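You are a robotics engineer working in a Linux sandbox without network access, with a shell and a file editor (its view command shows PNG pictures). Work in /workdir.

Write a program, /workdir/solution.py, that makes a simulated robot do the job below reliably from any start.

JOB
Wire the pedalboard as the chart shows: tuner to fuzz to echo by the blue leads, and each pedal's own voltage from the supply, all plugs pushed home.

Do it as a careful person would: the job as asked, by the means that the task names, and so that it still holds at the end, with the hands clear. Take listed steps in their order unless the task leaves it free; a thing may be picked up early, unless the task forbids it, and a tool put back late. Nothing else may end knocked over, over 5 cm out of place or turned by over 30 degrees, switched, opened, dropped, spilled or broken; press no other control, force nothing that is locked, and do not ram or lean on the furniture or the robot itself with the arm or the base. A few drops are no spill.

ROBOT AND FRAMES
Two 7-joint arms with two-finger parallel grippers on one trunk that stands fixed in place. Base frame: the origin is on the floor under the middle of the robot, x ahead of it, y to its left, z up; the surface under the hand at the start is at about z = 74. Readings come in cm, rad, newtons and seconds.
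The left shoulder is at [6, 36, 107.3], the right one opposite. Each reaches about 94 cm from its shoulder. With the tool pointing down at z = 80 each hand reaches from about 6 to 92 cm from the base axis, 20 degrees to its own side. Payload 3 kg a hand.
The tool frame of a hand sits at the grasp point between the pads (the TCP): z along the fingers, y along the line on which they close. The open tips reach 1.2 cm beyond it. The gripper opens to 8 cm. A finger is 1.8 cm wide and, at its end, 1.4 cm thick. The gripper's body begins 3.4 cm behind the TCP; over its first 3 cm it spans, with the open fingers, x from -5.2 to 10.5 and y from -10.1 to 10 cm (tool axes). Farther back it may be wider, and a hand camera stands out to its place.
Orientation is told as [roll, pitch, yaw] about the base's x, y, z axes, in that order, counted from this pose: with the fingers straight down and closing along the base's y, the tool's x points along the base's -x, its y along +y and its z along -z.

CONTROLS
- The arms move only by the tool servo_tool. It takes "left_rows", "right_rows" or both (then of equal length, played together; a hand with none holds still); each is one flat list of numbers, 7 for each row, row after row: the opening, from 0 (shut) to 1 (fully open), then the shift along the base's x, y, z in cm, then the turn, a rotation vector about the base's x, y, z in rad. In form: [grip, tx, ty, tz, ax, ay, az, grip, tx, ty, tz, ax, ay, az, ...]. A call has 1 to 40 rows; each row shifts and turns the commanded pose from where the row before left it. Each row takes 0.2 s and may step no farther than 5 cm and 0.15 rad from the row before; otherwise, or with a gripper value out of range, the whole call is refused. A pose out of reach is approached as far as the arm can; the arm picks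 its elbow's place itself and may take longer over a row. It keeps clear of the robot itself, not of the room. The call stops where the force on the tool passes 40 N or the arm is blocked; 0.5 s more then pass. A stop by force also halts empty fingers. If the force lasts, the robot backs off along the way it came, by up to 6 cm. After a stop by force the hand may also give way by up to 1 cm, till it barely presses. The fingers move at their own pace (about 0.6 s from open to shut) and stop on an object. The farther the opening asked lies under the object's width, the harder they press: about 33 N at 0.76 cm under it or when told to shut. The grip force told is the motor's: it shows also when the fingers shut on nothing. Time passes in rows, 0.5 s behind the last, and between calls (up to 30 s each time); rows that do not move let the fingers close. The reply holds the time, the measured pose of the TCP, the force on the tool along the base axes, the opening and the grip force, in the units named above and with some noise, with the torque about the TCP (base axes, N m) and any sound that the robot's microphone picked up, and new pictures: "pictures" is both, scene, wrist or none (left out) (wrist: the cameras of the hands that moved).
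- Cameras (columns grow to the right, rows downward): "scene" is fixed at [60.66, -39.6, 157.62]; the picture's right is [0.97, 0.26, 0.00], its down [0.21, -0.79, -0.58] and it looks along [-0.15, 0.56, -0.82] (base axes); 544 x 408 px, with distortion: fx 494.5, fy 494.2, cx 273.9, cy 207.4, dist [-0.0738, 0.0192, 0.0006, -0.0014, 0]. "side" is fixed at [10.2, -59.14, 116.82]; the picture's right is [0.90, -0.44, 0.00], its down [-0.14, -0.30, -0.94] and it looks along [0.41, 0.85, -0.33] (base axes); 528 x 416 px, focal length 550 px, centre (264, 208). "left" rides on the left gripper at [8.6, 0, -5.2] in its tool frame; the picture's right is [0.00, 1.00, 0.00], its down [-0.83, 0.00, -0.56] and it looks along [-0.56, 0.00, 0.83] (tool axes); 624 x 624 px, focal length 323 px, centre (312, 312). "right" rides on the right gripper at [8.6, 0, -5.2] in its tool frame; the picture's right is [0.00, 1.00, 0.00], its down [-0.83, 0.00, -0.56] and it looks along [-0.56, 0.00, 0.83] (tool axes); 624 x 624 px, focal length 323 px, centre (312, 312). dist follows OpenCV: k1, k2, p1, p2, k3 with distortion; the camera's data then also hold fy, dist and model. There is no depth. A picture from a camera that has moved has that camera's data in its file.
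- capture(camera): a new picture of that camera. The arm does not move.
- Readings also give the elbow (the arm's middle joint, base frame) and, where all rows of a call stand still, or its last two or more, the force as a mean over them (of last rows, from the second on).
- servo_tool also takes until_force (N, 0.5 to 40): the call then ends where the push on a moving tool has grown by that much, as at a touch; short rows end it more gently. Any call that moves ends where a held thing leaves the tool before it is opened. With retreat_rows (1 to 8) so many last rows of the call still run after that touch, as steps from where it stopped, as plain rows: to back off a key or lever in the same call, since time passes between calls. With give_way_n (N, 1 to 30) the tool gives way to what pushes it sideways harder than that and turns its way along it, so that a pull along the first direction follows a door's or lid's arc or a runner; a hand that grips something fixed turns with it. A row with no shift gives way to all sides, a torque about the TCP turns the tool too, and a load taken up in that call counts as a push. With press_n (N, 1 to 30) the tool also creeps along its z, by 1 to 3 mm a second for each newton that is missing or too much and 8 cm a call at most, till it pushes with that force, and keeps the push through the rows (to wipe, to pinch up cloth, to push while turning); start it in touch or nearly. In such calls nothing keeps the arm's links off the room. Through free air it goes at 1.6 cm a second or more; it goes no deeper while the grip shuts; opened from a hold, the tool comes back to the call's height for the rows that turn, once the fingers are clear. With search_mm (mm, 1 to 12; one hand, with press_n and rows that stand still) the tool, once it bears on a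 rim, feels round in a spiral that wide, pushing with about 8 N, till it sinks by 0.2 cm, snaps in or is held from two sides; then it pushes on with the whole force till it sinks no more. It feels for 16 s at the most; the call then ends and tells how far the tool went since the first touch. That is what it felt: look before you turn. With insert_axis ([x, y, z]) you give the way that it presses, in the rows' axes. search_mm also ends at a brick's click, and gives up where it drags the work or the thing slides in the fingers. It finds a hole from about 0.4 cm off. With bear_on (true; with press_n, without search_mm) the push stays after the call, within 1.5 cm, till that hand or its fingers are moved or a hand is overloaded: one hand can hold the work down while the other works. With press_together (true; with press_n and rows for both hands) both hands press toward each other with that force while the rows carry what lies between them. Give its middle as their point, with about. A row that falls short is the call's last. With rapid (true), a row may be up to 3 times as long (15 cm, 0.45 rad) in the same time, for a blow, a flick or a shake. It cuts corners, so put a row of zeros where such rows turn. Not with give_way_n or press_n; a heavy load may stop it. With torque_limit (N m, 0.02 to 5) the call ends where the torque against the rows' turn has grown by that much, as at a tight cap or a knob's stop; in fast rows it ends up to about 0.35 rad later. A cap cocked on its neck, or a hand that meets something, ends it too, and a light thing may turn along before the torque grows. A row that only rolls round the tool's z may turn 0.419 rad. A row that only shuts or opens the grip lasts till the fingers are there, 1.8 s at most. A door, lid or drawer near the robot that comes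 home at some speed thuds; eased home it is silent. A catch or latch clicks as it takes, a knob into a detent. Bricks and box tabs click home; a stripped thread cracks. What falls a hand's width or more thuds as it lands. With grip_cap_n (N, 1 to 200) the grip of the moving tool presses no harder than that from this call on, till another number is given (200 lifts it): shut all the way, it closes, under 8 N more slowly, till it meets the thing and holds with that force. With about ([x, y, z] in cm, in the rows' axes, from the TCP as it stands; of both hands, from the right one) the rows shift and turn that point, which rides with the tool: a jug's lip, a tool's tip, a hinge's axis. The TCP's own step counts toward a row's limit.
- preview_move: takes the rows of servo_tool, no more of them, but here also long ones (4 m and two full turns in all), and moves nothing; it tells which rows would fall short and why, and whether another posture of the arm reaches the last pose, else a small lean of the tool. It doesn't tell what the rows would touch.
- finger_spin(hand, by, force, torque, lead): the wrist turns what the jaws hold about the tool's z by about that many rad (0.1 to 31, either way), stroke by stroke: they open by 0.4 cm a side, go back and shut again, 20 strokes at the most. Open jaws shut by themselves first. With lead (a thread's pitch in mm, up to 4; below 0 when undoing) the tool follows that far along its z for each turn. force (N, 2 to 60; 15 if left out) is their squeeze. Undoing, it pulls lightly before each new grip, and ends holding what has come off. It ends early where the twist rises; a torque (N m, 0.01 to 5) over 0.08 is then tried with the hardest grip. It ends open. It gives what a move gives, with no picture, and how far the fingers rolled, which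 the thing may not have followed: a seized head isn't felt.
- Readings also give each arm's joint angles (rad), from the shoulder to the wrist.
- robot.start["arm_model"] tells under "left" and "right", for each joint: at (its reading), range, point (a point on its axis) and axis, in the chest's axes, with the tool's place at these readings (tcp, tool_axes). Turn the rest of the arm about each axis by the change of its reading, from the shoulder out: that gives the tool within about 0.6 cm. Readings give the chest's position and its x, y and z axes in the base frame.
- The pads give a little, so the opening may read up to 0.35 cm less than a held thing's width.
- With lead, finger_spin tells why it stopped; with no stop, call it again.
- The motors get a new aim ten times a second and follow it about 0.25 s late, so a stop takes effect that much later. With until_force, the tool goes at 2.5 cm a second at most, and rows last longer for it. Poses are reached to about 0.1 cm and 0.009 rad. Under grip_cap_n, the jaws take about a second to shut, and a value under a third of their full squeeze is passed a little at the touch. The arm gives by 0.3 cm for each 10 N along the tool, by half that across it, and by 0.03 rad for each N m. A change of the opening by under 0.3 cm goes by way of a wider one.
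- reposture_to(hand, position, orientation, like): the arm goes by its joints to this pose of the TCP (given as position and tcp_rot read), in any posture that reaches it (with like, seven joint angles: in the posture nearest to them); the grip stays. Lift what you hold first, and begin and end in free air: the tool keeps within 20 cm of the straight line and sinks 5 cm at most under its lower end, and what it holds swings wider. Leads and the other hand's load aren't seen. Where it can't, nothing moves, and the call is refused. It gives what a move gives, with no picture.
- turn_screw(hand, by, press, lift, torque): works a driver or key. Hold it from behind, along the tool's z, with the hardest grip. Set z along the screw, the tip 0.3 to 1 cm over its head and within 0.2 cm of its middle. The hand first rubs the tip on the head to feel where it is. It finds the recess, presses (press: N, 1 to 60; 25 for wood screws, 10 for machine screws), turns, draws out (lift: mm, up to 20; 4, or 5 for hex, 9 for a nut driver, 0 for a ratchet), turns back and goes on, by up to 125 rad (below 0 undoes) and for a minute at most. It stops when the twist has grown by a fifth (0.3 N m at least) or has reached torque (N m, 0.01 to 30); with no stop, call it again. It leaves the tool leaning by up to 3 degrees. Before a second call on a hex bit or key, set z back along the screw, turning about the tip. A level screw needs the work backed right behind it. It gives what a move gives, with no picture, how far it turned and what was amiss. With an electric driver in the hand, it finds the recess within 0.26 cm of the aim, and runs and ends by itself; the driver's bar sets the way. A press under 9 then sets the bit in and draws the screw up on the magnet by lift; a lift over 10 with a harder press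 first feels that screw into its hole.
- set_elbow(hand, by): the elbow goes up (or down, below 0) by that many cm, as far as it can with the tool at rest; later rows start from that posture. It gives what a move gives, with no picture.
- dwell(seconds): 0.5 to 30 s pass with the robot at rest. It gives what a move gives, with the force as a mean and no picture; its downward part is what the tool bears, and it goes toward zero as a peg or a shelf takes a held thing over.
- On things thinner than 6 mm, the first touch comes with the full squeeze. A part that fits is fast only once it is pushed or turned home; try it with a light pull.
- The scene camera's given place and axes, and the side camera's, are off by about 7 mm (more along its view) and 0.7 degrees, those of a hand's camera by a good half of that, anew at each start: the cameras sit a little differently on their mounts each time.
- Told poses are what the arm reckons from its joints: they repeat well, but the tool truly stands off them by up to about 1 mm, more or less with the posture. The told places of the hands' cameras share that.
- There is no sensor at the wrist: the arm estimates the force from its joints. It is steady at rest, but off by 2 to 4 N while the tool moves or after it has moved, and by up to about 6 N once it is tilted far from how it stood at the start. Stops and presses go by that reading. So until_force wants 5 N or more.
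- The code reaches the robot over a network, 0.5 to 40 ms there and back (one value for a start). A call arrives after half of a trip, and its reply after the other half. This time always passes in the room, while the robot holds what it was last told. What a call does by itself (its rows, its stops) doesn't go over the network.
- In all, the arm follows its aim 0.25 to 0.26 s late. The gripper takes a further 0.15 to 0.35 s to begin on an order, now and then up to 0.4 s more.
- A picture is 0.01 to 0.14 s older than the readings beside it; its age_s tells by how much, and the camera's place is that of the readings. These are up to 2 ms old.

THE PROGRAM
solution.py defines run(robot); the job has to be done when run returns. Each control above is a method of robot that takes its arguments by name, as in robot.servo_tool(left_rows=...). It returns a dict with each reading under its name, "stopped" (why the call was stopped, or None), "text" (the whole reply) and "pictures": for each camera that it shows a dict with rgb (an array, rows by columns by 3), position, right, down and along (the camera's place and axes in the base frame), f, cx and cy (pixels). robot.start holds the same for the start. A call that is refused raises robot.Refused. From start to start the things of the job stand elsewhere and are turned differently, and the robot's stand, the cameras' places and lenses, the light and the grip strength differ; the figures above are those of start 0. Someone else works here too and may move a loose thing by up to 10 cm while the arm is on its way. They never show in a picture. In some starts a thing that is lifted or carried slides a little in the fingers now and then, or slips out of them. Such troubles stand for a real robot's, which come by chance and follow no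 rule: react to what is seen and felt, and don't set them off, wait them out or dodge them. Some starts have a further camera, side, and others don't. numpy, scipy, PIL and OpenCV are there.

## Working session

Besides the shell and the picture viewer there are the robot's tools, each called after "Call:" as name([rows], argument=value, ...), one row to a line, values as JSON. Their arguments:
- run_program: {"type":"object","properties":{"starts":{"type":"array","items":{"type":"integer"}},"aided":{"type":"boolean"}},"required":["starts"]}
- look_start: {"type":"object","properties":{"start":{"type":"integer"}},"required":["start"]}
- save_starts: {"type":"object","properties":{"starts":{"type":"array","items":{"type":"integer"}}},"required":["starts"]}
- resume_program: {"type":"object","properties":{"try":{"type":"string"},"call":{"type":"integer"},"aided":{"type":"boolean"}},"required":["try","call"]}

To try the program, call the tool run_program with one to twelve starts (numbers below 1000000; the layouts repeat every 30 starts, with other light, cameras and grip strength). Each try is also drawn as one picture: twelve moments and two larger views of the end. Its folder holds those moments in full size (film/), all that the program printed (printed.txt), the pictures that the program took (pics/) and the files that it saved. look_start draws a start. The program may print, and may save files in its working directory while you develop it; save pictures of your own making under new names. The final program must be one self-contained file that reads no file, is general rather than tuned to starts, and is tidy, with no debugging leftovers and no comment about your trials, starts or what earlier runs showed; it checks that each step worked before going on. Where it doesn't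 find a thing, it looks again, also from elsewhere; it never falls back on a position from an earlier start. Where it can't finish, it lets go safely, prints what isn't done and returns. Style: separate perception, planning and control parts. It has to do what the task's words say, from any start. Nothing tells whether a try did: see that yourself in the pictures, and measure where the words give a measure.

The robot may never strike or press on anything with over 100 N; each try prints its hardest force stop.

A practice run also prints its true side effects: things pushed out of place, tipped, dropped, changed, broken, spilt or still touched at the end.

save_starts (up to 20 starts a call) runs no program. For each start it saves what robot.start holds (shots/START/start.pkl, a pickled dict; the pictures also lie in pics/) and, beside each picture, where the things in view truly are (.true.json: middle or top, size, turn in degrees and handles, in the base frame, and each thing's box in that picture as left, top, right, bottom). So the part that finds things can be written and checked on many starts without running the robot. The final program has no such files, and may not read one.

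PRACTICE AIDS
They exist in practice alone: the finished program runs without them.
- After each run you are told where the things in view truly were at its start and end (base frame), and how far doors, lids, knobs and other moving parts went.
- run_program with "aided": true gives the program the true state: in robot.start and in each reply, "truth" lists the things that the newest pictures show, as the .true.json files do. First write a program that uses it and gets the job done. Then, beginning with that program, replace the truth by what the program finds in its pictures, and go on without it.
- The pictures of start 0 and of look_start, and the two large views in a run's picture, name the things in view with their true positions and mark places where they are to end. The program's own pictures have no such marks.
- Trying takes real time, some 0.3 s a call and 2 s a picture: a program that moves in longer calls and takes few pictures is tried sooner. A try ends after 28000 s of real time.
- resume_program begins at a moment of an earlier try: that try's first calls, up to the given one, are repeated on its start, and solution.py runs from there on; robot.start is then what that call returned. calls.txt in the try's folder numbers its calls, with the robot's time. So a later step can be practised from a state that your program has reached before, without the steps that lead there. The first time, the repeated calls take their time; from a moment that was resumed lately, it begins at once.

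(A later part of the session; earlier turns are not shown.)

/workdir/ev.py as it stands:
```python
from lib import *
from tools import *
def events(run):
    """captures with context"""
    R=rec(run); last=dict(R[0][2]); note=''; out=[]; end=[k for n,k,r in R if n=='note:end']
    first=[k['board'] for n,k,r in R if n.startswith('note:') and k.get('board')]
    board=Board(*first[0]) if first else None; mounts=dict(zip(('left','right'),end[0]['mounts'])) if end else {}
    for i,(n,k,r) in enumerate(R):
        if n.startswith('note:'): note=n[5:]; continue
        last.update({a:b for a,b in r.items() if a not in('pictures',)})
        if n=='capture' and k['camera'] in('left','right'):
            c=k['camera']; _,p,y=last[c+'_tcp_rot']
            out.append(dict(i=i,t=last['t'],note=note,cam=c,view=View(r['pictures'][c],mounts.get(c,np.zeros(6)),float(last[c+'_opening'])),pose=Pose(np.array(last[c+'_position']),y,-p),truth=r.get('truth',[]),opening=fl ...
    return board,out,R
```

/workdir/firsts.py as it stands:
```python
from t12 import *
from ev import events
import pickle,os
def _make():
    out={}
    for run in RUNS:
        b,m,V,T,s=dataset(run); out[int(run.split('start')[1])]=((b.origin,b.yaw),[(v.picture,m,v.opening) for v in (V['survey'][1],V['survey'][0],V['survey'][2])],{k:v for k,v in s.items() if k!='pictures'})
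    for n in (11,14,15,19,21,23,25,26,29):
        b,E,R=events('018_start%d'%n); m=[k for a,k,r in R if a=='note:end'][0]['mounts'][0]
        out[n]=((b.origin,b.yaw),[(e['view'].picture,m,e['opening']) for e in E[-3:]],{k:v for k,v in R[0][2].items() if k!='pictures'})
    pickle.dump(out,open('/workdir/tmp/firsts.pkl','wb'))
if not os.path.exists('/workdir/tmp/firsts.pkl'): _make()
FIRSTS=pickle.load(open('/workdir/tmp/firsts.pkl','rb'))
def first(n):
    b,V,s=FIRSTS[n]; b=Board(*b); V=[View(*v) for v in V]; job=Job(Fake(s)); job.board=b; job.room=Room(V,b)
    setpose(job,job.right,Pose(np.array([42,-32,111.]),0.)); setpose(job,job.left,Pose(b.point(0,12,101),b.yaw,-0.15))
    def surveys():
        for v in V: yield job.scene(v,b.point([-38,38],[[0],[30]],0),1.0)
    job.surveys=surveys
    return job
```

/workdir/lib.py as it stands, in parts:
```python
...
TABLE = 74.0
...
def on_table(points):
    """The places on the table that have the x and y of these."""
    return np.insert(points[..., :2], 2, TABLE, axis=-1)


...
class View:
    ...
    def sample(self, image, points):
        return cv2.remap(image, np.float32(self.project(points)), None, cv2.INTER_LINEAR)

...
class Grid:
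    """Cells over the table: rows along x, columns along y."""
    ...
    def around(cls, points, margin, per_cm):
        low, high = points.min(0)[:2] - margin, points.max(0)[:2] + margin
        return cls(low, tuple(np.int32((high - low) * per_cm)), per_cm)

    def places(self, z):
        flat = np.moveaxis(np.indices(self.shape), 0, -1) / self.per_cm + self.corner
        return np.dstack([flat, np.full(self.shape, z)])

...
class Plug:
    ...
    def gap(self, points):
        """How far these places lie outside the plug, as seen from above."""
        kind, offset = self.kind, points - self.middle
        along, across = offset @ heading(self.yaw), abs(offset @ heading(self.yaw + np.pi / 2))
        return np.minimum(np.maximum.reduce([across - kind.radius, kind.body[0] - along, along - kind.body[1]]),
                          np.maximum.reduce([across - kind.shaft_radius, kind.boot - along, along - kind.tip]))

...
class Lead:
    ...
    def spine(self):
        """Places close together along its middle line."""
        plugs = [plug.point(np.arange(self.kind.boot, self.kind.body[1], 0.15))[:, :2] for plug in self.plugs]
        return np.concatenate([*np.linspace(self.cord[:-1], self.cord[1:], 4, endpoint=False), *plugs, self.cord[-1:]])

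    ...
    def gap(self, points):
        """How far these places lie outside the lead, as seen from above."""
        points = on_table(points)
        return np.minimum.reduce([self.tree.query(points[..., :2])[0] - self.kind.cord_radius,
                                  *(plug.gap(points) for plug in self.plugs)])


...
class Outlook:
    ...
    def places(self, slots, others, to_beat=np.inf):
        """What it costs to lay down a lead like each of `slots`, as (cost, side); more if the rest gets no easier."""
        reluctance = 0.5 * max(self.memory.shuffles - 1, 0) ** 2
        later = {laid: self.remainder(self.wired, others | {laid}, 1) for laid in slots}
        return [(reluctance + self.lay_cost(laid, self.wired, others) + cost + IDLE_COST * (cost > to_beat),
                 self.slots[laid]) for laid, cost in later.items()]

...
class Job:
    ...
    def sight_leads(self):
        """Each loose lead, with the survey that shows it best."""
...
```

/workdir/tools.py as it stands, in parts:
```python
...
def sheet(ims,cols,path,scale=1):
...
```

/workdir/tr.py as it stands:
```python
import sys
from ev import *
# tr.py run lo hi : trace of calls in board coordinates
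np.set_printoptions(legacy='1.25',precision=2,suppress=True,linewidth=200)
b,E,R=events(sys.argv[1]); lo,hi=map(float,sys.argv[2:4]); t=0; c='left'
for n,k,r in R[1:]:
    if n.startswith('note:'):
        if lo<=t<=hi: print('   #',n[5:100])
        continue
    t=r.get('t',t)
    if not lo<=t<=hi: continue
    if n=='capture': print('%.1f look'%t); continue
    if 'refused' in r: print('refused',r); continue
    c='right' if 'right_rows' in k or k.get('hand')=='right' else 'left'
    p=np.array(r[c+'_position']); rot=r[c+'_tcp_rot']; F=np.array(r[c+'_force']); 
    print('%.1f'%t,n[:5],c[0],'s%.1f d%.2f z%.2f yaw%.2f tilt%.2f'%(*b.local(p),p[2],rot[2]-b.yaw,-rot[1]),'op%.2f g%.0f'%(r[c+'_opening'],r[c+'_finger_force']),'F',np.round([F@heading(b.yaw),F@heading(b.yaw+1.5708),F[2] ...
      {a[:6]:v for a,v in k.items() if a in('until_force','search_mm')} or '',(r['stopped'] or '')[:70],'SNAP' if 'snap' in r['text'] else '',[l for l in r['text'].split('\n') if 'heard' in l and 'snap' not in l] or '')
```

View /workdir/tmp/b.png

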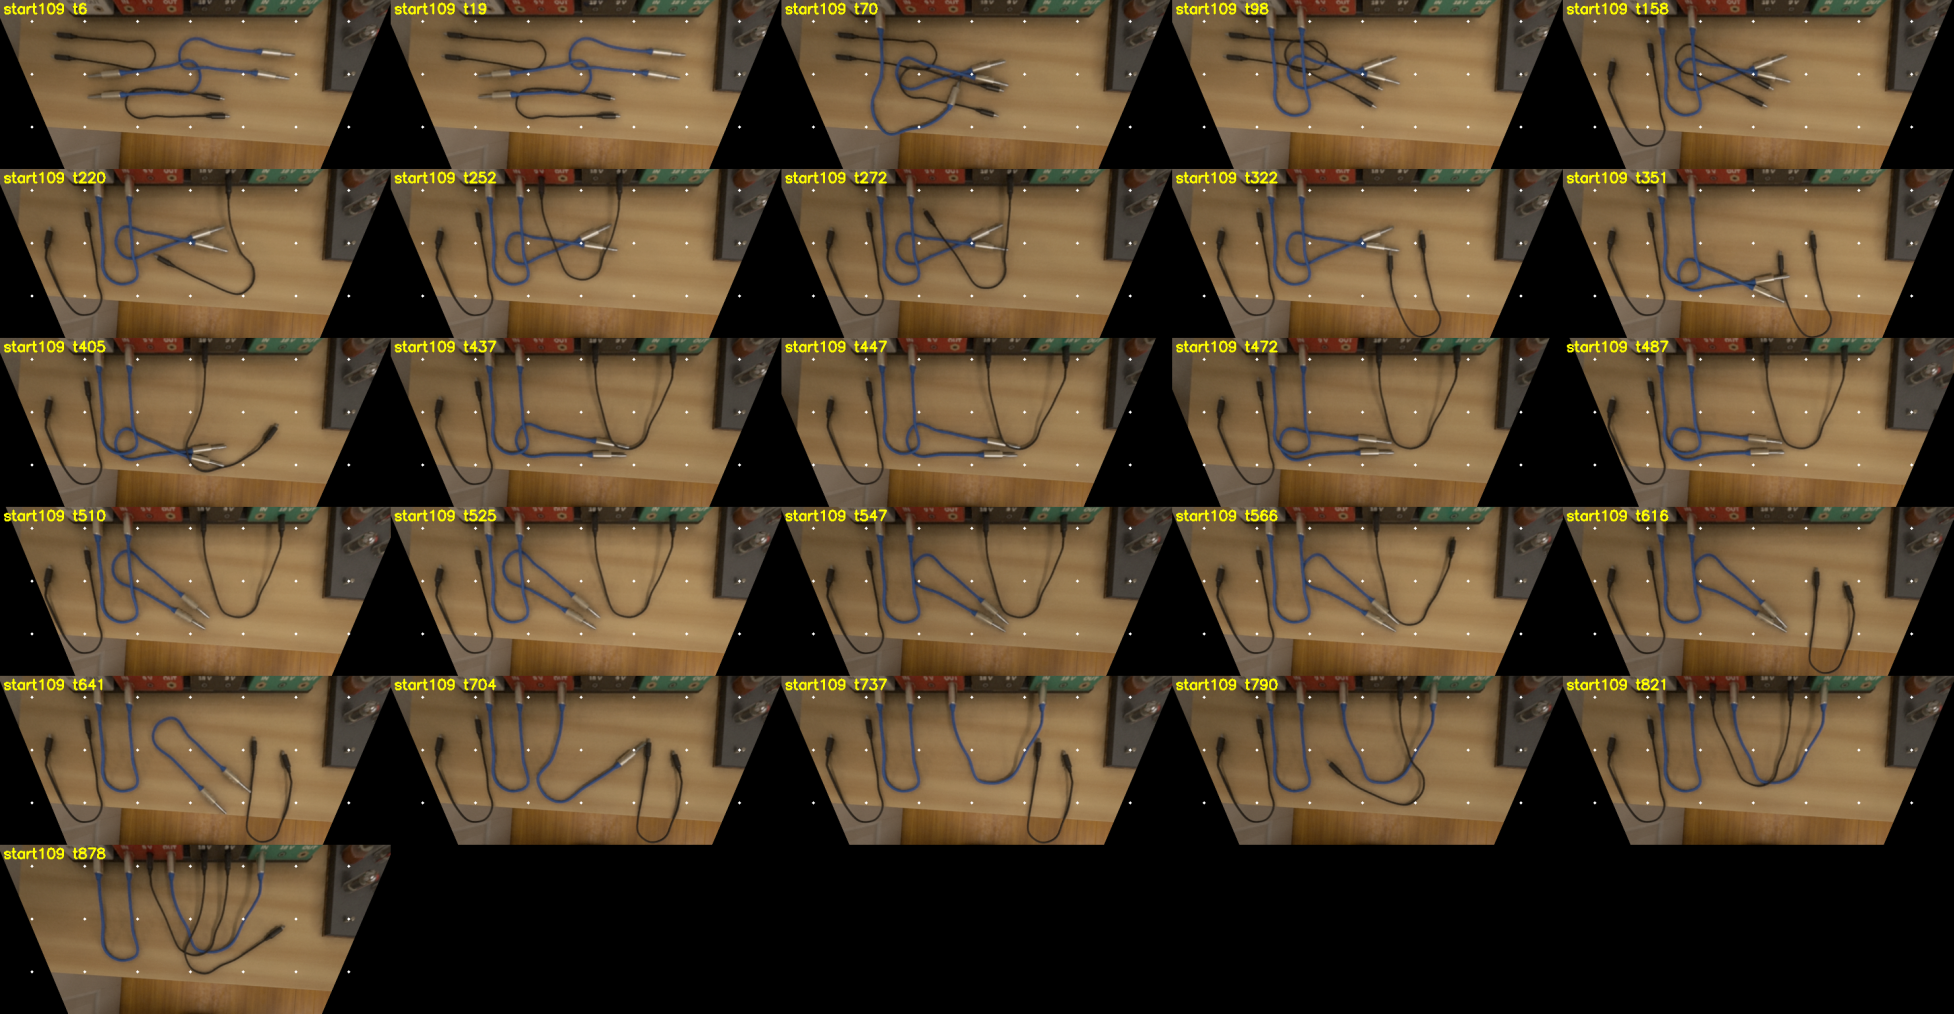

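View /workdir/tmp/a.png

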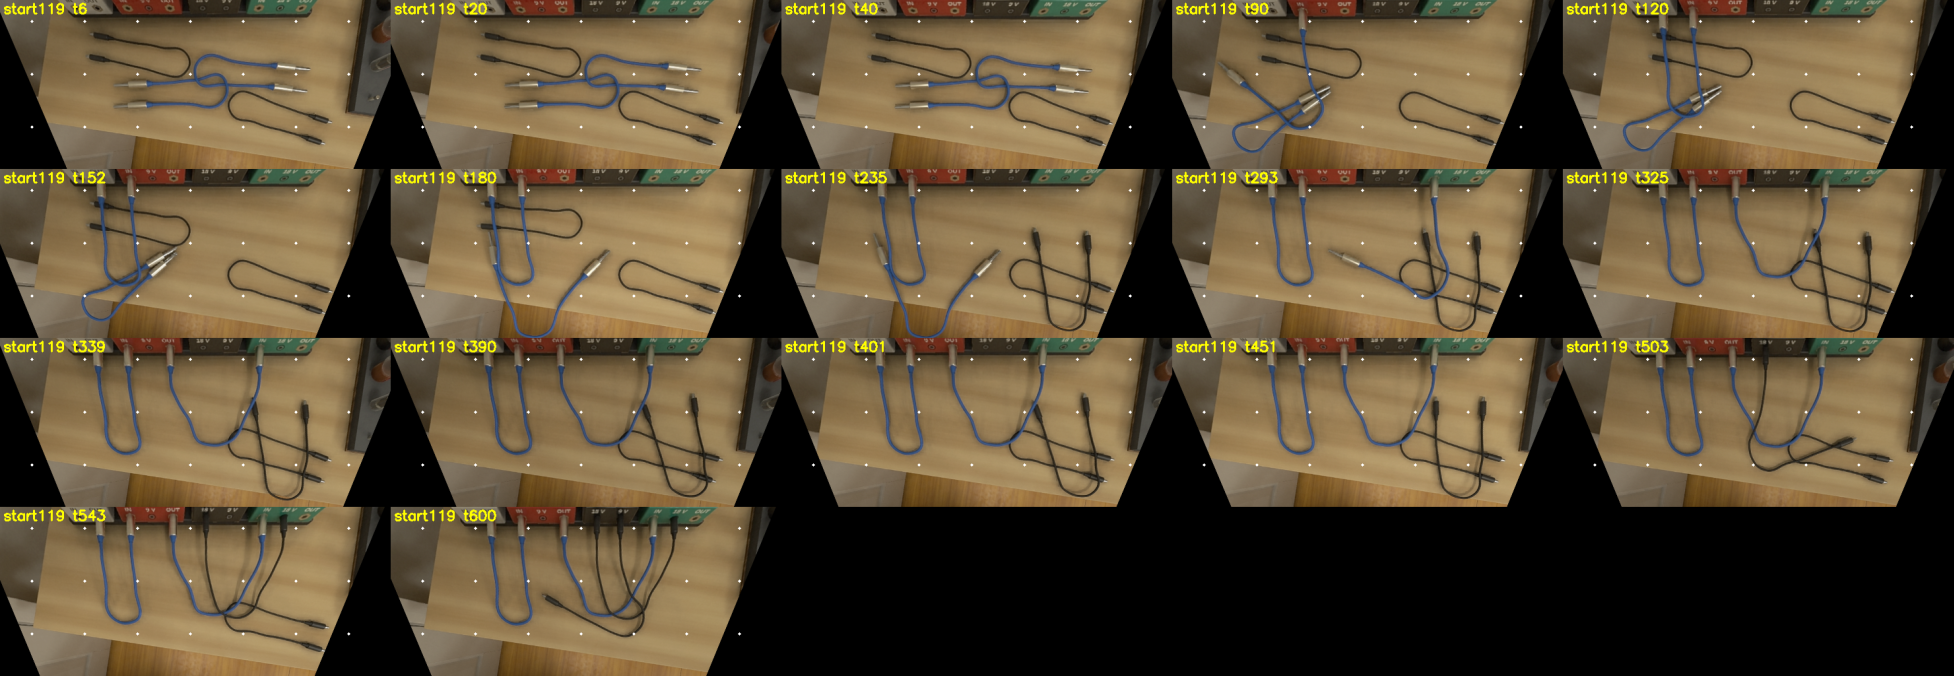

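```bash
cd /workdir && python v.py 036_start109:441,478,516 036_start119:333,394,506,20-37 scale=0.62 cols=4; python rp.py 036_start109:437,441,472,478,510,516 036_start119:329,333,390,394,503,506; python tr.py 036_start119 19 40
```

```text
036_start109 437 ['tuner out', 'fuzz in', 'supply 18 V', 'echo 18 V']
   blue s-5.5 d16.1 y-1.78 q0.75 ['y-1.44 t0.00 o3.4 c7.6', 'y-1.26 t0.00 o4.0 c7.6', 'y-1.09 t0.00 o4.6 c7.6']
   blue s-4.9 d18.2 y-1.60 q0.73 ['y-0.72 t0.00 o5.6 c3.0', 'y-0.72 t0.00 o5.6 c5.4', 'y-1.60 t0.00 o2.7 c5.4']
   black s27.0 d9.1 y-0.13 q0.86 ['y-0.31 t0.00 o2.7 c0.3', 'y0.04 t0.00 o2.7 c0.4', 'y0.22 t0.00 o3.1 c0.4']
   black s19.4 d5.6 y0.16 q0.81 ['y0.16 t0.00 o1.8 c3.2', 'y0.16 t0.00 o1.8 c3.5', 'y-0.01 t0.00 o2.1 c3.7']
036_start109 441 ['tuner out', 'fuzz in', 'supply 18 V', 'echo 18 V']
   blue s-5.6 d16.1 y-1.77 q0.82 ['y-1.07 t0.00 o4.6 c7.7', 'y-1.24 t0.00 o4.0 c7.7', 'y-1.42 t0.00 o3.4 c8.0']
   blue s-5.1 d18.2 y-1.59 q0.77 ['y-0.72 t0.00 o5.6 c3.1', 'y-1.76 t0.00 o2.3 c5.5', 'y-1.59 t0.00 o2.7 c5.6']
036_start109 472 ['tuner out', 'fuzz in', 'supply 18 V', 'echo 18 V']
   blue s-1.8 d15.4 y-1.70 q0.82 ['y-2.57 t0.00 o5.6 c3.2', 'y-2.40 t0.00 o3.9 c4.7', 'y-1.70 t0.00 o2.7 c5.1']
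   blue s-2.3 d17.6 y-1.55 q0.71 ['y-1.38 t0.00 o3.0 c5.2', 'y-1.55 t0.00 o2.7 c5.3', 'y-1.73 t0.00 o3.0 c5.3']
   black s26.9 d9.0 y-0.07 q0.88 ['y-0.24 t0.00 o2.7 c0.3', 'y0.11 t0.00 o2.7 c0.4', 'y0.28 t0.00 o3.1 c0.5']
   black s19.4 d5.5 y0.15 q0.82 ['y0.15 t0.00 o1.8 c2.7', 'y0.15 t0.00 o1.8 c2.9', 'y-0.02 t0.00 o2.1 c3.1']
036_start109 478 ['tuner out', 'fuzz in', 'supply 18 V', 'echo 18 V']
   blue s-1.8 d15.7 y-1.69 q0.76 ['y-1.69 t0.00 o2.7 c1.7', 'y-1.69 t0.00 o2.7 c1.8', 'y-1.52 t0.00 o2.3 c1.9']
   blue s-2.3 d18.3 y-1.61 q0.56 ['y-1.61 t0.00 o2.1 c5.0', 'y-1.61 t0.00 o2.1 c5.2', 'y-1.61 t0.00 o2.1 c5.8']
   black s-3.6 d17.7 y-1.78 q0.52 ['y-1.61 t0.00 o2.7 c7.2', 'y-1.44 t0.00 o3.1 c7.4', 'y-1.61 t0.00 o2.7 c7.5']
036_start109 510 ['tuner out', 'fuzz in', 'supply 18 V', 'echo 18 V']
   blue s-0.6 d14.6 y-2.27 q0.84 ['y-2.27 t0.00 o2.1 c2.9', 'y-2.27 t0.00 o2.1 c3.4', 'y-2.10 t0.00 o2.5 c3.8']
   blue s0.4 d17.1 y-2.11 q0.76 ['y-1.24 t0.00 o5.6 c3.7', 'y-2.11 t0.00 o2.1 c4.2', 'y-2.11 t0.00 o2.1 c4.9']
   blue s8.1 d12.8 y-2.04 q0.59 []
   black s27.0 d9.1 y-0.12 q0.88 ['y-0.29 t0.00 o2.7 c0.4', 'y0.05 t0.00 o2.7 c0.5', 'y-0.29 t0.00 o2.7 c0.5']
   black s19.4 d5.6 y0.16 q0.85 ['y0.16 t0.00 o1.8 c4.0', 'y0.16 t0.00 o1.8 c4.2', 'y-0.01 t0.00 o2.7 c4.3']
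036_start109 516 ['tuner out', 'fuzz in', 'supply 18 V', 'echo 18 V']
   blue s-0.8 d14.9 y-2.26 q0.85 ['y-2.96 t0.00 o4.6 c1.9', 'y-2.26 t0.00 o2.1 c3.0', 'y-2.26 t0.00 o2.1 c3.5']
   blue s0.3 d17.5 y-2.12 q0.74 ['y-1.24 t0.00 o5.6 c3.9', 'y-2.12 t0.00 o2.1 c4.3', 'y-2.12 t0.00 o2.1 c4.7']
   black s-5.1 d14.1 y-3.01 q0.51 []
036_start119 329 ['fuzz in', 'tuner out', 'echo in', 'fuzz out']
   black s-21.7 d9.7 y0.06 q0.84 ['y-0.82 t0.14 o5.1 c2.9', 'y-0.82 t0.14 o5.1 c3.0']
   black s-23.1 d22.2 y-1.88 q0.84 ['y-1.71 t0.00 o2.7 c0.6', 'y-1.88 t0.00 o2.4 c1.0', 'y-1.53 t0.00 o3.1 c1.3']
   black s-12.0 d9.0 y0.22 q0.76 []
   black s-24.9 d18.3 y-1.95 q0.70 ['y-1.78 t0.00 o2.7 c0.4', 'y-1.78 t0.00 o2.7 c0.5', 'y-1.60 t0.00 o3.1 c0.9']
036_start119 333 ['fuzz in', 'tuner out', 'echo in', 'fuzz out']
   black s-21.6 d9.9 y0.04 q0.91 ['y-0.84 t0.14 o5.1 c2.9', 'y-0.84 t0.14 o5.1 c2.9']
   black s-24.8 d18.7 y-2.00 q0.76 ['y-1.83 t0.00 o2.7 c1.3', 'y-1.65 t0.00 o3.1 c1.4', 'y-1.48 t0.00 o3.6 c1.7']
   black s-22.4 d17.5 y1.27 q0.64 ['y1.09 t0.00 o2.7 c2.3', 'y1.09 t0.00 o2.7 c3.2']
036_start119 390 ['fuzz in', 'tuner out', 'echo in', 'fuzz out']
   black s-23.4 d22.4 y-1.89 q0.84 ['y-1.89 t0.00 o2.4 c2.2', 'y-1.71 t0.00 o2.7 c2.3', 'y-1.89 t0.00 o2.4 c2.5']
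   black s-24.6 d18.4 y-1.82 q0.81 ['y-1.82 t0.00 o2.4 c1.4', 'y-1.65 t0.00 o2.7 c1.7', 'y-1.82 t0.00 o2.4 c1.7']
   black s-21.3 d8.5 y0.14 q0.80 []
   black s-12.2 d9.8 y0.36 q0.74 ['y1.06 t0.00 o3.5 c3.0', 'y0.89 t0.00 o3.6 c3.8', 'y1.06 t0.14 o4.2 c4.2']
036_start119 394 ['fuzz in', 'tuner out', 'echo in', 'fuzz out']
   black s-12.1 d9.9 y0.32 q0.93 ['y0.84 t0.00 o2.9 c3.4', 'y1.02 t0.00 o3.5 c3.5', 'y1.02 t0.00 o3.5 c3.5']
   black s-21.2 d8.2 y-0.05 q0.68 []
   black s-21.2 d8.2 y3.12 q0.59 []
   black s-13.5 d19.4 y-1.82 q0.56 ['y-1.64 t0.00 o2.7 c0.3', 'y-1.82 t0.00 o2.4 c0.3', 'y-1.47 t0.00 o3.1 c0.3']
   black s-8.9 d18.3 y1.33 q0.56 ['y1.33 t0.00 o2.4 c0.1', 'y1.16 t0.00 o2.7 c0.1', 'y1.33 t0.00 o2.4 c0.3']
   black s-13.8 d14.9 y-2.39 q0.56 ['y-2.57 t0.00 o2.7 c0.8', 'y-2.39 t0.00 o2.4 c0.9', 'y-2.22 t0.00 o2.7 c1.0']
   black s-13.8 d14.9 y0.74 q0.54 ['y0.91 t0.00 o2.7 c0.9', 'y0.56 t0.00 o2.7 c0.9', 'y0.74 t0.00 o2.4 c0.9']
   black s-15.0 d19.5 y-2.93 q0.52 ['y2.65 t0.00 o4.2 c1.2', 'y2.65 t0.00 o4.2 c1.2', 'y2.48 t0.00 o5.1 c1.3']
036_start119 503 ['fuzz in', 'tuner out', 'echo in', 'fuzz out', 'supply 18 V']
   black s-23.3 d22.7 y-1.87 q0.90 ['y-1.70 t0.00 o2.7 c1.5', 'y-1.52 t0.00 o3.1 c1.6', 'y-1.70 t0.00 o2.7 c1.7']
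   black s-24.3 d18.7 y-1.79 q0.89 ['y-1.61 t0.00 o2.7 c0.3', 'y-1.79 t0.00 o2.4 c0.4', 'y-1.61 t0.00 o2.7 c0.4']
   black s-17.6 d15.6 y-1.25 q0.77 ['y-1.77 t0.00 o3.6 c1.6', 'y-1.95 t0.00 o4.2 c1.6', 'y-1.77 t0.00 o3.6 c1.7']
   black s-8.5 d19.2 y1.38 q0.68 ['y1.55 t0.00 o2.7 c1.1', 'y1.38 t0.00 o2.4 c1.2', 'y1.55 t0.00 o2.7 c1.3']
036_start119 506 ['fuzz in', 'tuner out', 'echo in', 'fuzz out', 'supply 18 V']
   black s-23.3 d22.5 y-1.91 q0.95 ['y-1.56 t0.00 o3.1 c1.0', 'y-1.73 t0.00 o2.7 c1.1', 'y-1.73 t0.00 o2.7 c1.2']
   black s-24.3 d18.5 y-1.79 q0.93 ['y-1.62 t0.00 o2.7 c0.4', 'y-1.79 t0.00 o2.4 c0.4', 'y-1.62 t0.00 o2.7 c0.5']
   black s-17.7 d15.5 y-1.22 q0.82 ['y-0.35 t0.00 o5.1 c4.0', 'y-0.52 t0.00 o4.2 c4.1', 'y-1.74 t0.00 o3.6 c4.4']
   black s-8.9 d19.0 y1.41 q0.76 ['y1.58 t0.00 o2.7 c1.1', 'y1.41 t0.00 o2.4 c1.4', 'y1.23 t0.00 o2.7 c1.5']
   black s-15.2 d16.5 y1.38 q0.64 ['y2.26 t0.00 o5.1 c2.0', 'y1.91 t0.00 o3.6 c2.3', 'y2.08 t0.00 o4.2 c3.3']
   black s-17.5 d20.4 y1.22 q0.55 ['y1.22 t0.00 o2.4 c0.5', 'y1.39 t0.00 o2.7 c0.6', 'y1.04 t0.00 o2.7 c0.6']
20.3 servo l s0.1 d12.10 z101.01 yaw-0.00 tilt-0.15 op7.99 g0 F [1 0 0]    
20.3 look
   # Taking a black cord to a better place with the left hand.
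29.7 servo l s0.4 d6.37 z87.08 yaw0.18 tilt0.00 op2.35 g0 F [-1  1  1]    
30.8 servo l s0.4 d6.42 z79.94 yaw0.18 tilt-0.00 op2.35 g0 F [-1 -1  2]    
34.3 servo l s0.6 d6.33 z75.63 yaw0.18 tilt0.00 op2.35 g0 F [-1  0  3] {'until_': 8.0} stopped in row 14 (left hand): the force on the tool changed by as muc  
35.0 servo l s0.6 d6.41 z75.63 yaw0.18 tilt0.00 op2.38 g0 F [-1  0  2]    
36.1 servo l s0.6 d6.41 z75.64 yaw0.18 tilt0.01 op0.00 g31 F [-1  1  2]    
37.4 servo l s0.6 d6.41 z75.64 yaw0.18 tilt0.01 op2.40 g0 F [-1  1  2]    
   # Trouble: the fingers shut to 0.00 cm, not to 0.38 cm
39.1 servo l s0.6 d6.45 z86.97 yaw0.18 tilt0.01 op2.40 g0 F [ 0 -1  0]    
```

View /workdir/tmp/a.png

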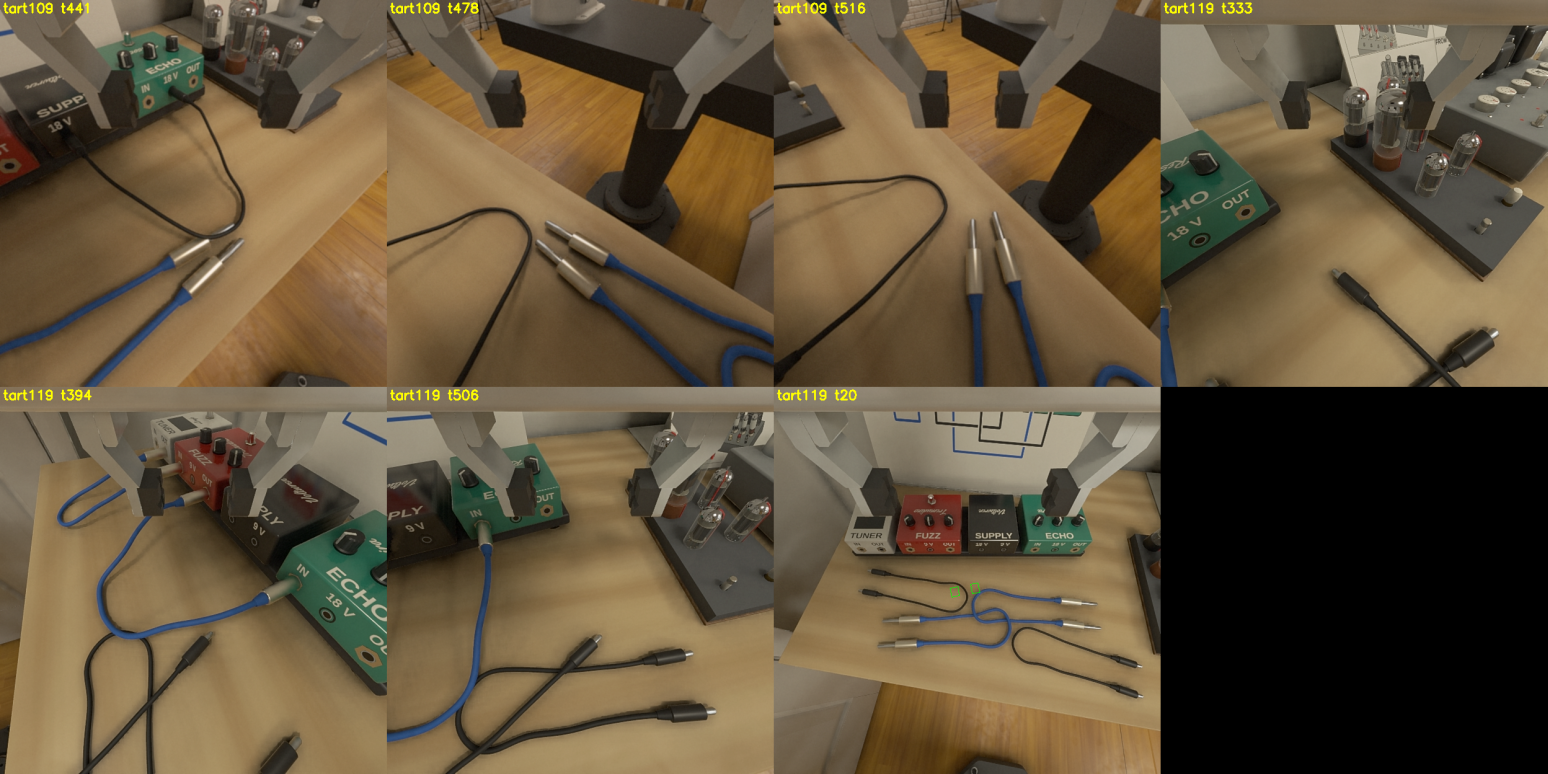

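```bash
cd /workdir && cat ev.py | head -60; ls runs | tr '\n' ' ' | cut -c1-2500; ls shots | tr '\n' ' '
```

```text
from lib import *
from tools import *
def events(run):
    """captures with context"""
    R=rec(run); last=dict(R[0][2]); note=''; out=[]; end=[k for n,k,r in R if n=='note:end']
    first=[k['board'] for n,k,r in R if n.startswith('note:') and k.get('board')]
    board=Board(*first[0]) if first else None; mounts=dict(zip(('left','right'),end[0]['mounts'])) if end else {}
    for i,(n,k,r) in enumerate(R):
        if n.startswith('note:'): note=n[5:]; continue
        last.update({a:b for a,b in r.items() if a not in('pictures',)})
        if n=='capture' and k['camera'] in('left','right'):
            c=k['camera']; _,p,y=last[c+'_tcp_rot']
            out.append(dict(i=i,t=last['t'],note=note,cam=c,view=View(r['pictures'][c],mounts.get(c,np.zeros(6)),float(last[c+'_opening'])),pose=Pose(np.array(last[c+'_position']),y,-p),truth=r.get('truth',[]),opening=float(last[c+'_opening'])))
    return board,out,R
003_start0 004_start0 005_start0 006_start0 007_start0 008_start0 009_start0 009_start16 009_start20 010_start1 010_start2 010_start3 010_start4 010_start5 010_start6 010_start7 010_start8 010_start9 011_start6 012_start1 012_start2 012_start7 013_start1 013_start7 014_start0 014_start2 014_start7 015_start0 015_start2 015_start9 016_start0 016_start1 016_start3 016_start4 016_start5 016_start6 017_start1 017_start3 017_start5 018_start11 018_start14 018_start15 018_start19 018_start21 018_start23 018_start25 018_start26 018_start29 019_start1 019_start3 019_start5 020_start1 020_start3 020_start5 021_start5 022_start5 023_start5 024_start5 025_start5 026_start5 027_start11 027_start14 027_start16 027_start21 027_start6 027_start8 028_start16 029_start16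 030_start0 030_start14 030_start19 030_start25 030_start26 030_start9 031_start10 031_start12 031_start13 031_start17 031_start18 031_start22 032_start20 032_start23 032_start24 032_start27 032_start28 032_start29 033_start31 033_start32 033_start33 033_start34 033_start35 033_start37 033_start45 033_start46 033_start47 033_start48 033_start50 033_start54 034_start50 035_start60 035_start66 035_start68 035_start69 035_start74 035_start77 035_start79 035_start80 035_start81 035_start85 035_start86 035_start89 036_start100 036_start101 036_start102 036_start103 036_start104 036_start107 036_start109 036_start111 036_start118 036_start119 036_start90 036_start99 
0 1 10 11 12 13 14 15 16 17 18 19 2 20 21 22 23 24 25 26 27 28 29 3 4 5 6 7 8 9 
```

```bash
cd /workdir && cat t13.py; cat tmp/plan_new.txt | cut -c1-200 | head -70
```

```text
from firsts import *
from rp import say,sayg,state,survey_scene
import time
from multiprocessing import Pool
def tell(b,g,p):
    at='%.0f,%.0f '%b.local(g.pose.position)+'c%.1f'%g.cost
    if isinstance(p,Slide): return 'DRAG %s y%.1f by %.0f,%.0f'%(at,wrap(g.pose.yaw-b.yaw),*b.local(b.origin+p.shift))+' turn %.1f'%p.turn
    return '%s %s>%s land %.0f%s'%(p.plug.kind.name if p.plug else 'CORD%.1f'%g.width,at,p.socket.name if p.socket else 'LAY',p.landing.side,' lean' if p.landing.lean else '')
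def seq(o,b,wired,leads,lays,shown=None):
    txt=[]
    while leads:
        opts=[]
        for lead in leads:
            others=leads-{lead}; wires=[w for w in CHART if w not in wired and w[0].kind is lead.kind]; lift=o.lift_cost(lead,wired,others)
            takes={p:o.take_cost(lead,p,wired,others) for p in lead.plugs+((None,) if lead in o.leads else ())}
            for plug,spot in takes.items():
                at='(%.0f,%.0f)'%b.local(plug.middle) if plug else '(U%.0f,%.0f)'%b.local(lead.apex.position)
                for w in wires:
                    rest=o.remainder(wired|{w},others,lays)
                    if plug:
                        for la,side in o.landings(w,lead.bend(plug),wired,others)[:1]:
                            opts.append((lift+spot+la+rest+MISREAD_COST*lead.doubt,'%s%+d%s[%.1f %.1f %.1f]'%('BCDA'[CHART.index(w)],lead.bend(plug),at,spot,lift,la),wired|{w},others,lays))
                    if lead in o.leads: opts.append((lift+spot+LAY_COST+RETRY_COST+rest,'%s??%s[%.1f %.1f]'%('BCDA'[CHART.index(w)],at,spot,lift),wired|{w},others,lays))
                if wires and lays and lead in o.leads:
                    for laid,side in o.slots.items():
                        if laid.kind is lead.kind and o.lay_cost(laid,wired,others)<LAY_COST+1:
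                            opts.append((lift+spot+o.lay_cost(laid,wired,others)+o.remainder(wired,others|{laid},lays-1),'lay%s>%.0f[%.1f %.1f]'%(at,side,spot,lift),wired,others|{laid},lays-1))
        if not opts: break
        _,t,wired,leads,lays=min(opts,key=lambda x:x[0]); txt.append(t)
    return ' '.join(txt)
def plan(job,leads):
    sc=next(iter(leads.values()))
    b=job.board; t=time.time()
    try: lead,c=job.decide(leads)
    except Trouble as e: return 'TROUBLE %s'%e
    t2=time.time(); o=Outlook(sc,leads,job.memory); sides=sorted(set(o.slots.values()))
    out='%s L%.0f R%.0f %s %.0fs | '%(''.join(l.kind.name[2]+str(len(l.plugs))+'?'*int(l.doubt>0.15) for l in leads),sides[-1],sides[0],c and '%s %.1f %s'%(c.arm.side[0],c.cost,tell(b,c.grasp,c.move)),t2-t)
    if not c: return out+'UNWIRE '+wire_over(lead,sc,job.filled)[0].name
    others=o.leads-{lead}
    if isinstance(c.move,Slide): return out
    if c.move.socket: return out+seq(o,b,sc.wires|{w for w in CHART if c.move.socket in w},others,2)
    side=c.move.landing.side-c.move.landing.aside
    return out+seq(o,b,sc.wires,others|{min((l for l in o.slots if l.kind is lead.kind),key=lambda l:abs(o.slots[l]-side))},1)
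def one(a):
    if ':' in a:
        run,t,*laid=a.split(':'); job,e=state(run,float(t)); job.memory.laid=[float(x) for x in laid]
        import rp; es=[x for x in rp._cache[run][1] if e['t']<=x['t']<e['t']+6 and x['pose'].position[2]>100]
        job.surveys=lambda:(survey_scene(job,x) for x in es); return a+' '+plan(job,job.sight_leads())
    job=first(int(a)); return a+' '+plan(job,job.sight_leads())
if __name__=='__main__':
    with Pool(2) as p:
        for line in p.imap(one,sys.argv[1:] or [str(n) for n in sorted(FIRSTS)]): print(line,flush=True)
0 u2u2a2a2 L20 R-25 l 6.9 CORD0.6 -6,10 c0.7>LAY land -24 7s | B+1(13,17)[0.0 0.0 0.4] C+1(-17,15)[0.0 0.3 0.9] D-1(8,12)[0.5 1.0 0.1] A+1(-26,9)[0.1 0.0 0.1]
1 u2a2u2a2 L20 R-27 l 12.1 CORD0.4 -9,16 c0.7>LAY land -23 7s | lay(U4,4)>-14[2.8 0.0] C-1(9,10)[1.4 0.0 0.5] B-1(-11,9)[0.0 0.0 0.3] D-1(-19,9)[0.0 0.0 0.1] A+1(16,18)[0.0 0.2 0.3]
2 a2u2u2a2 L24 R-22 l 3.5 blue -16,9 c0.3>echo in land -2 6s | C+1(-11,20)[0.0 1.1 0.5] D-1(25,12)[0.0 0.0 0.1] A+1(23,18)[0.0 0.0 0.1]
3 a2u2a2u2? L21 R-26 l 9.6 blue 11,16 c0.0>echo in land -3 7s | lay(U-8,18)>16[0.1 0.4] D-1(5,12)[0.0 2.3 1.6] C+1(-20,20)[0.0 1.0 0.1] A+1(13,9)[0.0 0.0 0.1]
4 u2a2a2u2 L20 R-28 l 8.3 CORD0.4 -1,11 c0.3>LAY land -20 7s | C-1(10,7)[0.7 0.0 0.5] B-1(21,15)[0.0 0.3 0.3] D-1(-16,9)[0.1 0.0 0.1] A+1(-27,7)[0.0 1.0 0.3]
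5 a2u2u2a2 L24 R-22 l 9.4 CORD0.6 -1,14 c0.5>LAY land -21 7s | A+1(-13,8)[2.1 0.0 1.9] C-1(-9,12)[0.0 0.1 0.5] B-1(-18,9)[0.1 0.0 0.3] D-1(23,10)[0.1 1.0 0.1]
6 a2u2u2a2 L26 R-21 l 2.8 blue -14,12 c0.0>echo in land -3 7s | A+1(20,16)[0.0 0.0 0.9] C+1(-11,20)[0.0 0.4 0.6] D-1(26,5)[0.2 0.5 0.1]
7 a2a2u2u2 L23 R-24 l 4.4 blue -22,8 c1.3>fuzz out land -6 10s | D-1(17,11)[0.3 0.5 0.5] A+1(13,18)[0.0 0.7 0.5] C+1(-24,23)[0.0 0.0 0.6]
8 a2u2u2a2 L16 R-30 l 7.1 CORD0.6 1,8 c0.5>LAY land -28 11s | C-1(4,14)[0.0 0.0 1.5] B-1(15,20)[0.0 0.0 0.8] D-1(-20,14)[0.0 0.7 0.1] A+1(-30,9)[0.1 0.0 0.7]
9 a2u2u2a2 L30 R-16 l 6.9 blue -8,12 c0.1>echo in land -8 8s | C+1(-9,19)[0.1 2.3 1.3] D-1(15,8)[0.7 1.0 0.1] A+1(23,12)[0.0 0.0 0.1]
10 a2a2u2u2 L22 R-24 l 4.3 blue -18,9 c1.5>echo in land -3 7s | C+1(14,11)[0.3 0.5 0.1] A+1(18,19)[0.0 0.0 0.5] D-1(-13,14)[0.5 0.7 0.1]
11 a2u2u2a2 L22 R-24 l 9.4 blue 18,19 c0.0>fuzz out land -6 7s | lay(U-3,5)>20[1.6 0.5] D-1(10,8)[1.0 0.5 1.9] C+1(-25,17)[0.0 0.5 0.1] A+1(18,9)[0.0 0.0 0.1]
12 a2a2u2u2 L28 R-18 l 5.0 blue -13,9 c1.0>echo in land -5 12s | A+1(21,13)[0.0 0.0 0.9] C+1(-9,19)[1.0 0.5 0.6] D-1(26,8)[0.0 0.5 0.1]
13 u2u2a2a2 L22 R-23 l 6.1 blue -21,9 c1.2>echo in land -3 7s | D-1(10,10)[1.8 0.5 1.2] C+1(-22,17)[0.0 1.0 0.2] A+1(17,18)[0.0 0.0 0.1]
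14 a2a2u2u2 L21 R-26 l 19.7 black -25,13 c0.5>LAY land 23 7s | B-1(-16,6)[12.0 0.1 0.3] D-1(13,11)[0.7 0.5 0.5] C+1(18,9)[0.0 0.0 0.5] A+1(6,18)[0.4 1.0 0.1]
15 a2u2a2u2 L25 R-22 l 5.0 black -6,23 c1.1>supply 9 V land 1 8s | B-1(-13,8)[0.2 0.4 0.3] D-1(20,9)[0.7 0.5 0.1] A+1(23,19)[0.0 0.0 0.1]
16 a2u2u2a1 L26 R-20 l 7.4 CORD0.6 -0,8 c0.2>LAY land -14 7s | A-1(12,19)[0.0 0.0 2.1] C+1(-4,19)[0.0 0.7 0.7] B-1(-11,9)[0.0 0.0 0.3] D-1(29,10)[0.0 0.5 0.1]
17 u2a2a2u2 L24 R-22 l 3.6 DRAG -15,6 c1.6 y0.4 by -4,8 turn 0.9 8s | 
18 a2u2u2a2 L24 R-23 l 9.1 blue 22,12 c0.0>LAY land 20 7s | B+1(-19,8)[2.0 0.0 0.9] C+1(-20,17)[0.0 0.5 0.5] D-1(14,10)[0.9 1.0 0.1] A+1(19,9)[0.0 0.0 0.1]
19 a2a2u2u2 L27 R-20 l 9.2 blue 15,14 c0.2>tuner out land 7 8s | lay(U2,6)>-14[0.1 0.0] C-1(-4,14)[0.0 0.5 0.5] B-1(-11,9)[0.0 0.0 0.3] D-1(24,7)[0.2 0.8 0.1]
20 a2u2a2u2 L22 R-25 l 6.2 blue -11,9 c1.6>echo in land -3 7s | C+1(-25,20)[0.0 0.3 1.3] D-1(18,9)[1.7 1.0 0.1] A+1(21,13)[0.0 0.1 0.1]
21 u2a2u2a2? L18 R-29 l 6.3 blue -25,7 c0.7>echo in land -8 7s | C+1(11,11)[1.0 0.1 1.6] D-1(-25,11)[0.1 0.0 0.1] A+1(18,14)[0.0 0.6 0.5]
22 u2a2a2u2 L18 R-28 l 4.1 blue 8,22 c0.0>fuzz out land -2 7s | C+1(17,8)[1.7 0.5 0.1] A+1(-27,8)[0.1 0.5 0.9] D-1(-17,15)[0.0 0.0 0.1]
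23 a2u2u2a2 L20 R-28 l 5.2 blue 7,14 c0.5>echo in land -8 7s | C+1(17,10)[0.6 0.1 0.1] A+1(-17,11)[0.4 1.0 0.7] D-1(-28,3)[0.8 0.5 0.1]
24 a2u2a2u2 L24 R-22 l 7.3 blue 14,11 c0.2>fuzz in land 19 7s | lay(U-4,2)>-20[1.2 0.0] C-1(-12,12)[0.0 0.0 0.5] B-1(-17,9)[0.1 0.0 0.3] D-1(24,8)[0.1 0.8 0.1]
25 a2a2u2u2 L21 R-25 l 9.2 CORD0.6 1,6 c3.2>LAY land -23 lean 7s | B+1(6,15)[0.0 0.3 0.3] C+1(-17,20)[0.0 0.5 0.1] D-1(16,13)[0.0 1.0 0.1] A+1(-26,9)[0.5 0.0 0.1]
26 u2u2a2a2 L28 R-19 l 10.5 blue 23,15 c0.0>LAY land 23 7s | lay(U1,9)>-17[0.1 0.0] C-1(-8,16)[0.7 1.8 0.5] B-1(-14,9)[0.2 0.0 0.3] D-1(16,10)[0.2 0.7 0.1] A+1(22,9)[0.0 0.0 0.1]
27 a2u2a2u2 L24 R-24 l 6.6 blue -20,8 c1.0>echo in land -6 7s | D-1(20,8)[1.0 0.3 1.5] A+1(17,13)[0.0 0.1 0.5] C+1(-23,19)[0.1 1.0 0.6]
28 a2a2u2u2 L22 R-25 l 7.1 CORD0.4 3,6 c1.0>LAY land 17 7s | B+1(-23,10)[0.0 0.0 0.3] C+1(-18,18)[0.0 0.5 0.5] D-1(21,9)[0.2 0.5 0.1] A+1(18,13)[0.0 0.0 0.1]
29 a2a2u2u2 L22 R-25 l 8.7 CORD0.4 0,6 c1.2>LAY land 21 7s | B+1(11,12)[0.0 1.8 0.4] C+1(16,9)[0.0 0.0 0.1] A+1(-19,13)[0.3 1.0 0.5] D-1(-25,18)[0.0 0.3 0.1]
```

```bash
cd /workdir && cat firsts.py; cat > tmp/cross.py <<'E'
import sys; sys.path.insert(0,'/workdir')
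from firsts import *
from tools import sheet
from multiprocessing import Pool
def one(n):
    job=first(n); leads=job.sight_leads(); out=[]
    L=list(leads)
    for i,a in enumerate(L):
        for c in L[i+1:]:
            if a.kind is c.kind:
                g=c.gap(a.spine)
                if g.min()<-0.1:
                    p=on_table(a.spine[g<-0.1].mean(0)); sc=leads[a]; v=sc.ground.view
                    grid=Grid.around(p[None],5,40); im=v.sample(v.rgb,grid.places(TABLE+0.5))[::-1,::-1]
                    im=np.ascontiguousarray(np.uint8(255*(im/255)**0.7)); cv2.putText(im,str(n),(5,25),0,0.9,(255,255,0),2); out.append(im)
    return out
if __name__=='__main__':
    with Pool(2) as p: ims=sum(p.map(one,sorted(FIRSTS)),[])
    print(len(ims)); sheet(ims,4,'tmp/a.png',1.0)
E
time python tmp/cross.py
```

```text
from t12 import *
from ev import events
import pickle,os
def _make():
    out={}
    for run in RUNS:
        b,m,V,T,s=dataset(run); out[int(run.split('start')[1])]=((b.origin,b.yaw),[(v.picture,m,v.opening) for v in (V['survey'][1],V['survey'][0],V['survey'][2])],{k:v for k,v in s.items() if k!='pictures'})
    for n in (11,14,15,19,21,23,25,26,29):
        b,E,R=events('018_start%d'%n); m=[k for a,k,r in R if a=='note:end'][0]['mounts'][0]
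        out[n]=((b.origin,b.yaw),[(e['view'].picture,m,e['opening']) for e in E[-3:]],{k:v for k,v in R[0][2].items() if k!='pictures'})
    pickle.dump(out,open('/workdir/tmp/firsts.pkl','wb'))
if not os.path.exists('/workdir/tmp/firsts.pkl'): _make()
FIRSTS=pickle.load(open('/workdir/tmp/firsts.pkl','rb'))
def first(n):
    b,V,s=FIRSTS[n]; b=Board(*b); V=[View(*v) for v in V]; job=Job(Fake(s)); job.board=b; job.room=Room(V,b)
    setpose(job,job.right,Pose(np.array([42,-32,111.]),0.)); setpose(job,job.left,Pose(b.point(0,12,101),b.yaw,-0.15))
    def surveys():
        for v in V: yield job.scene(v,b.point([-38,38],[[0],[30]],0),1.0)
    job.surveys=surveys
    return job
6
real	0m11.839s
user	0m21.058s
sys	0m0.516s
```

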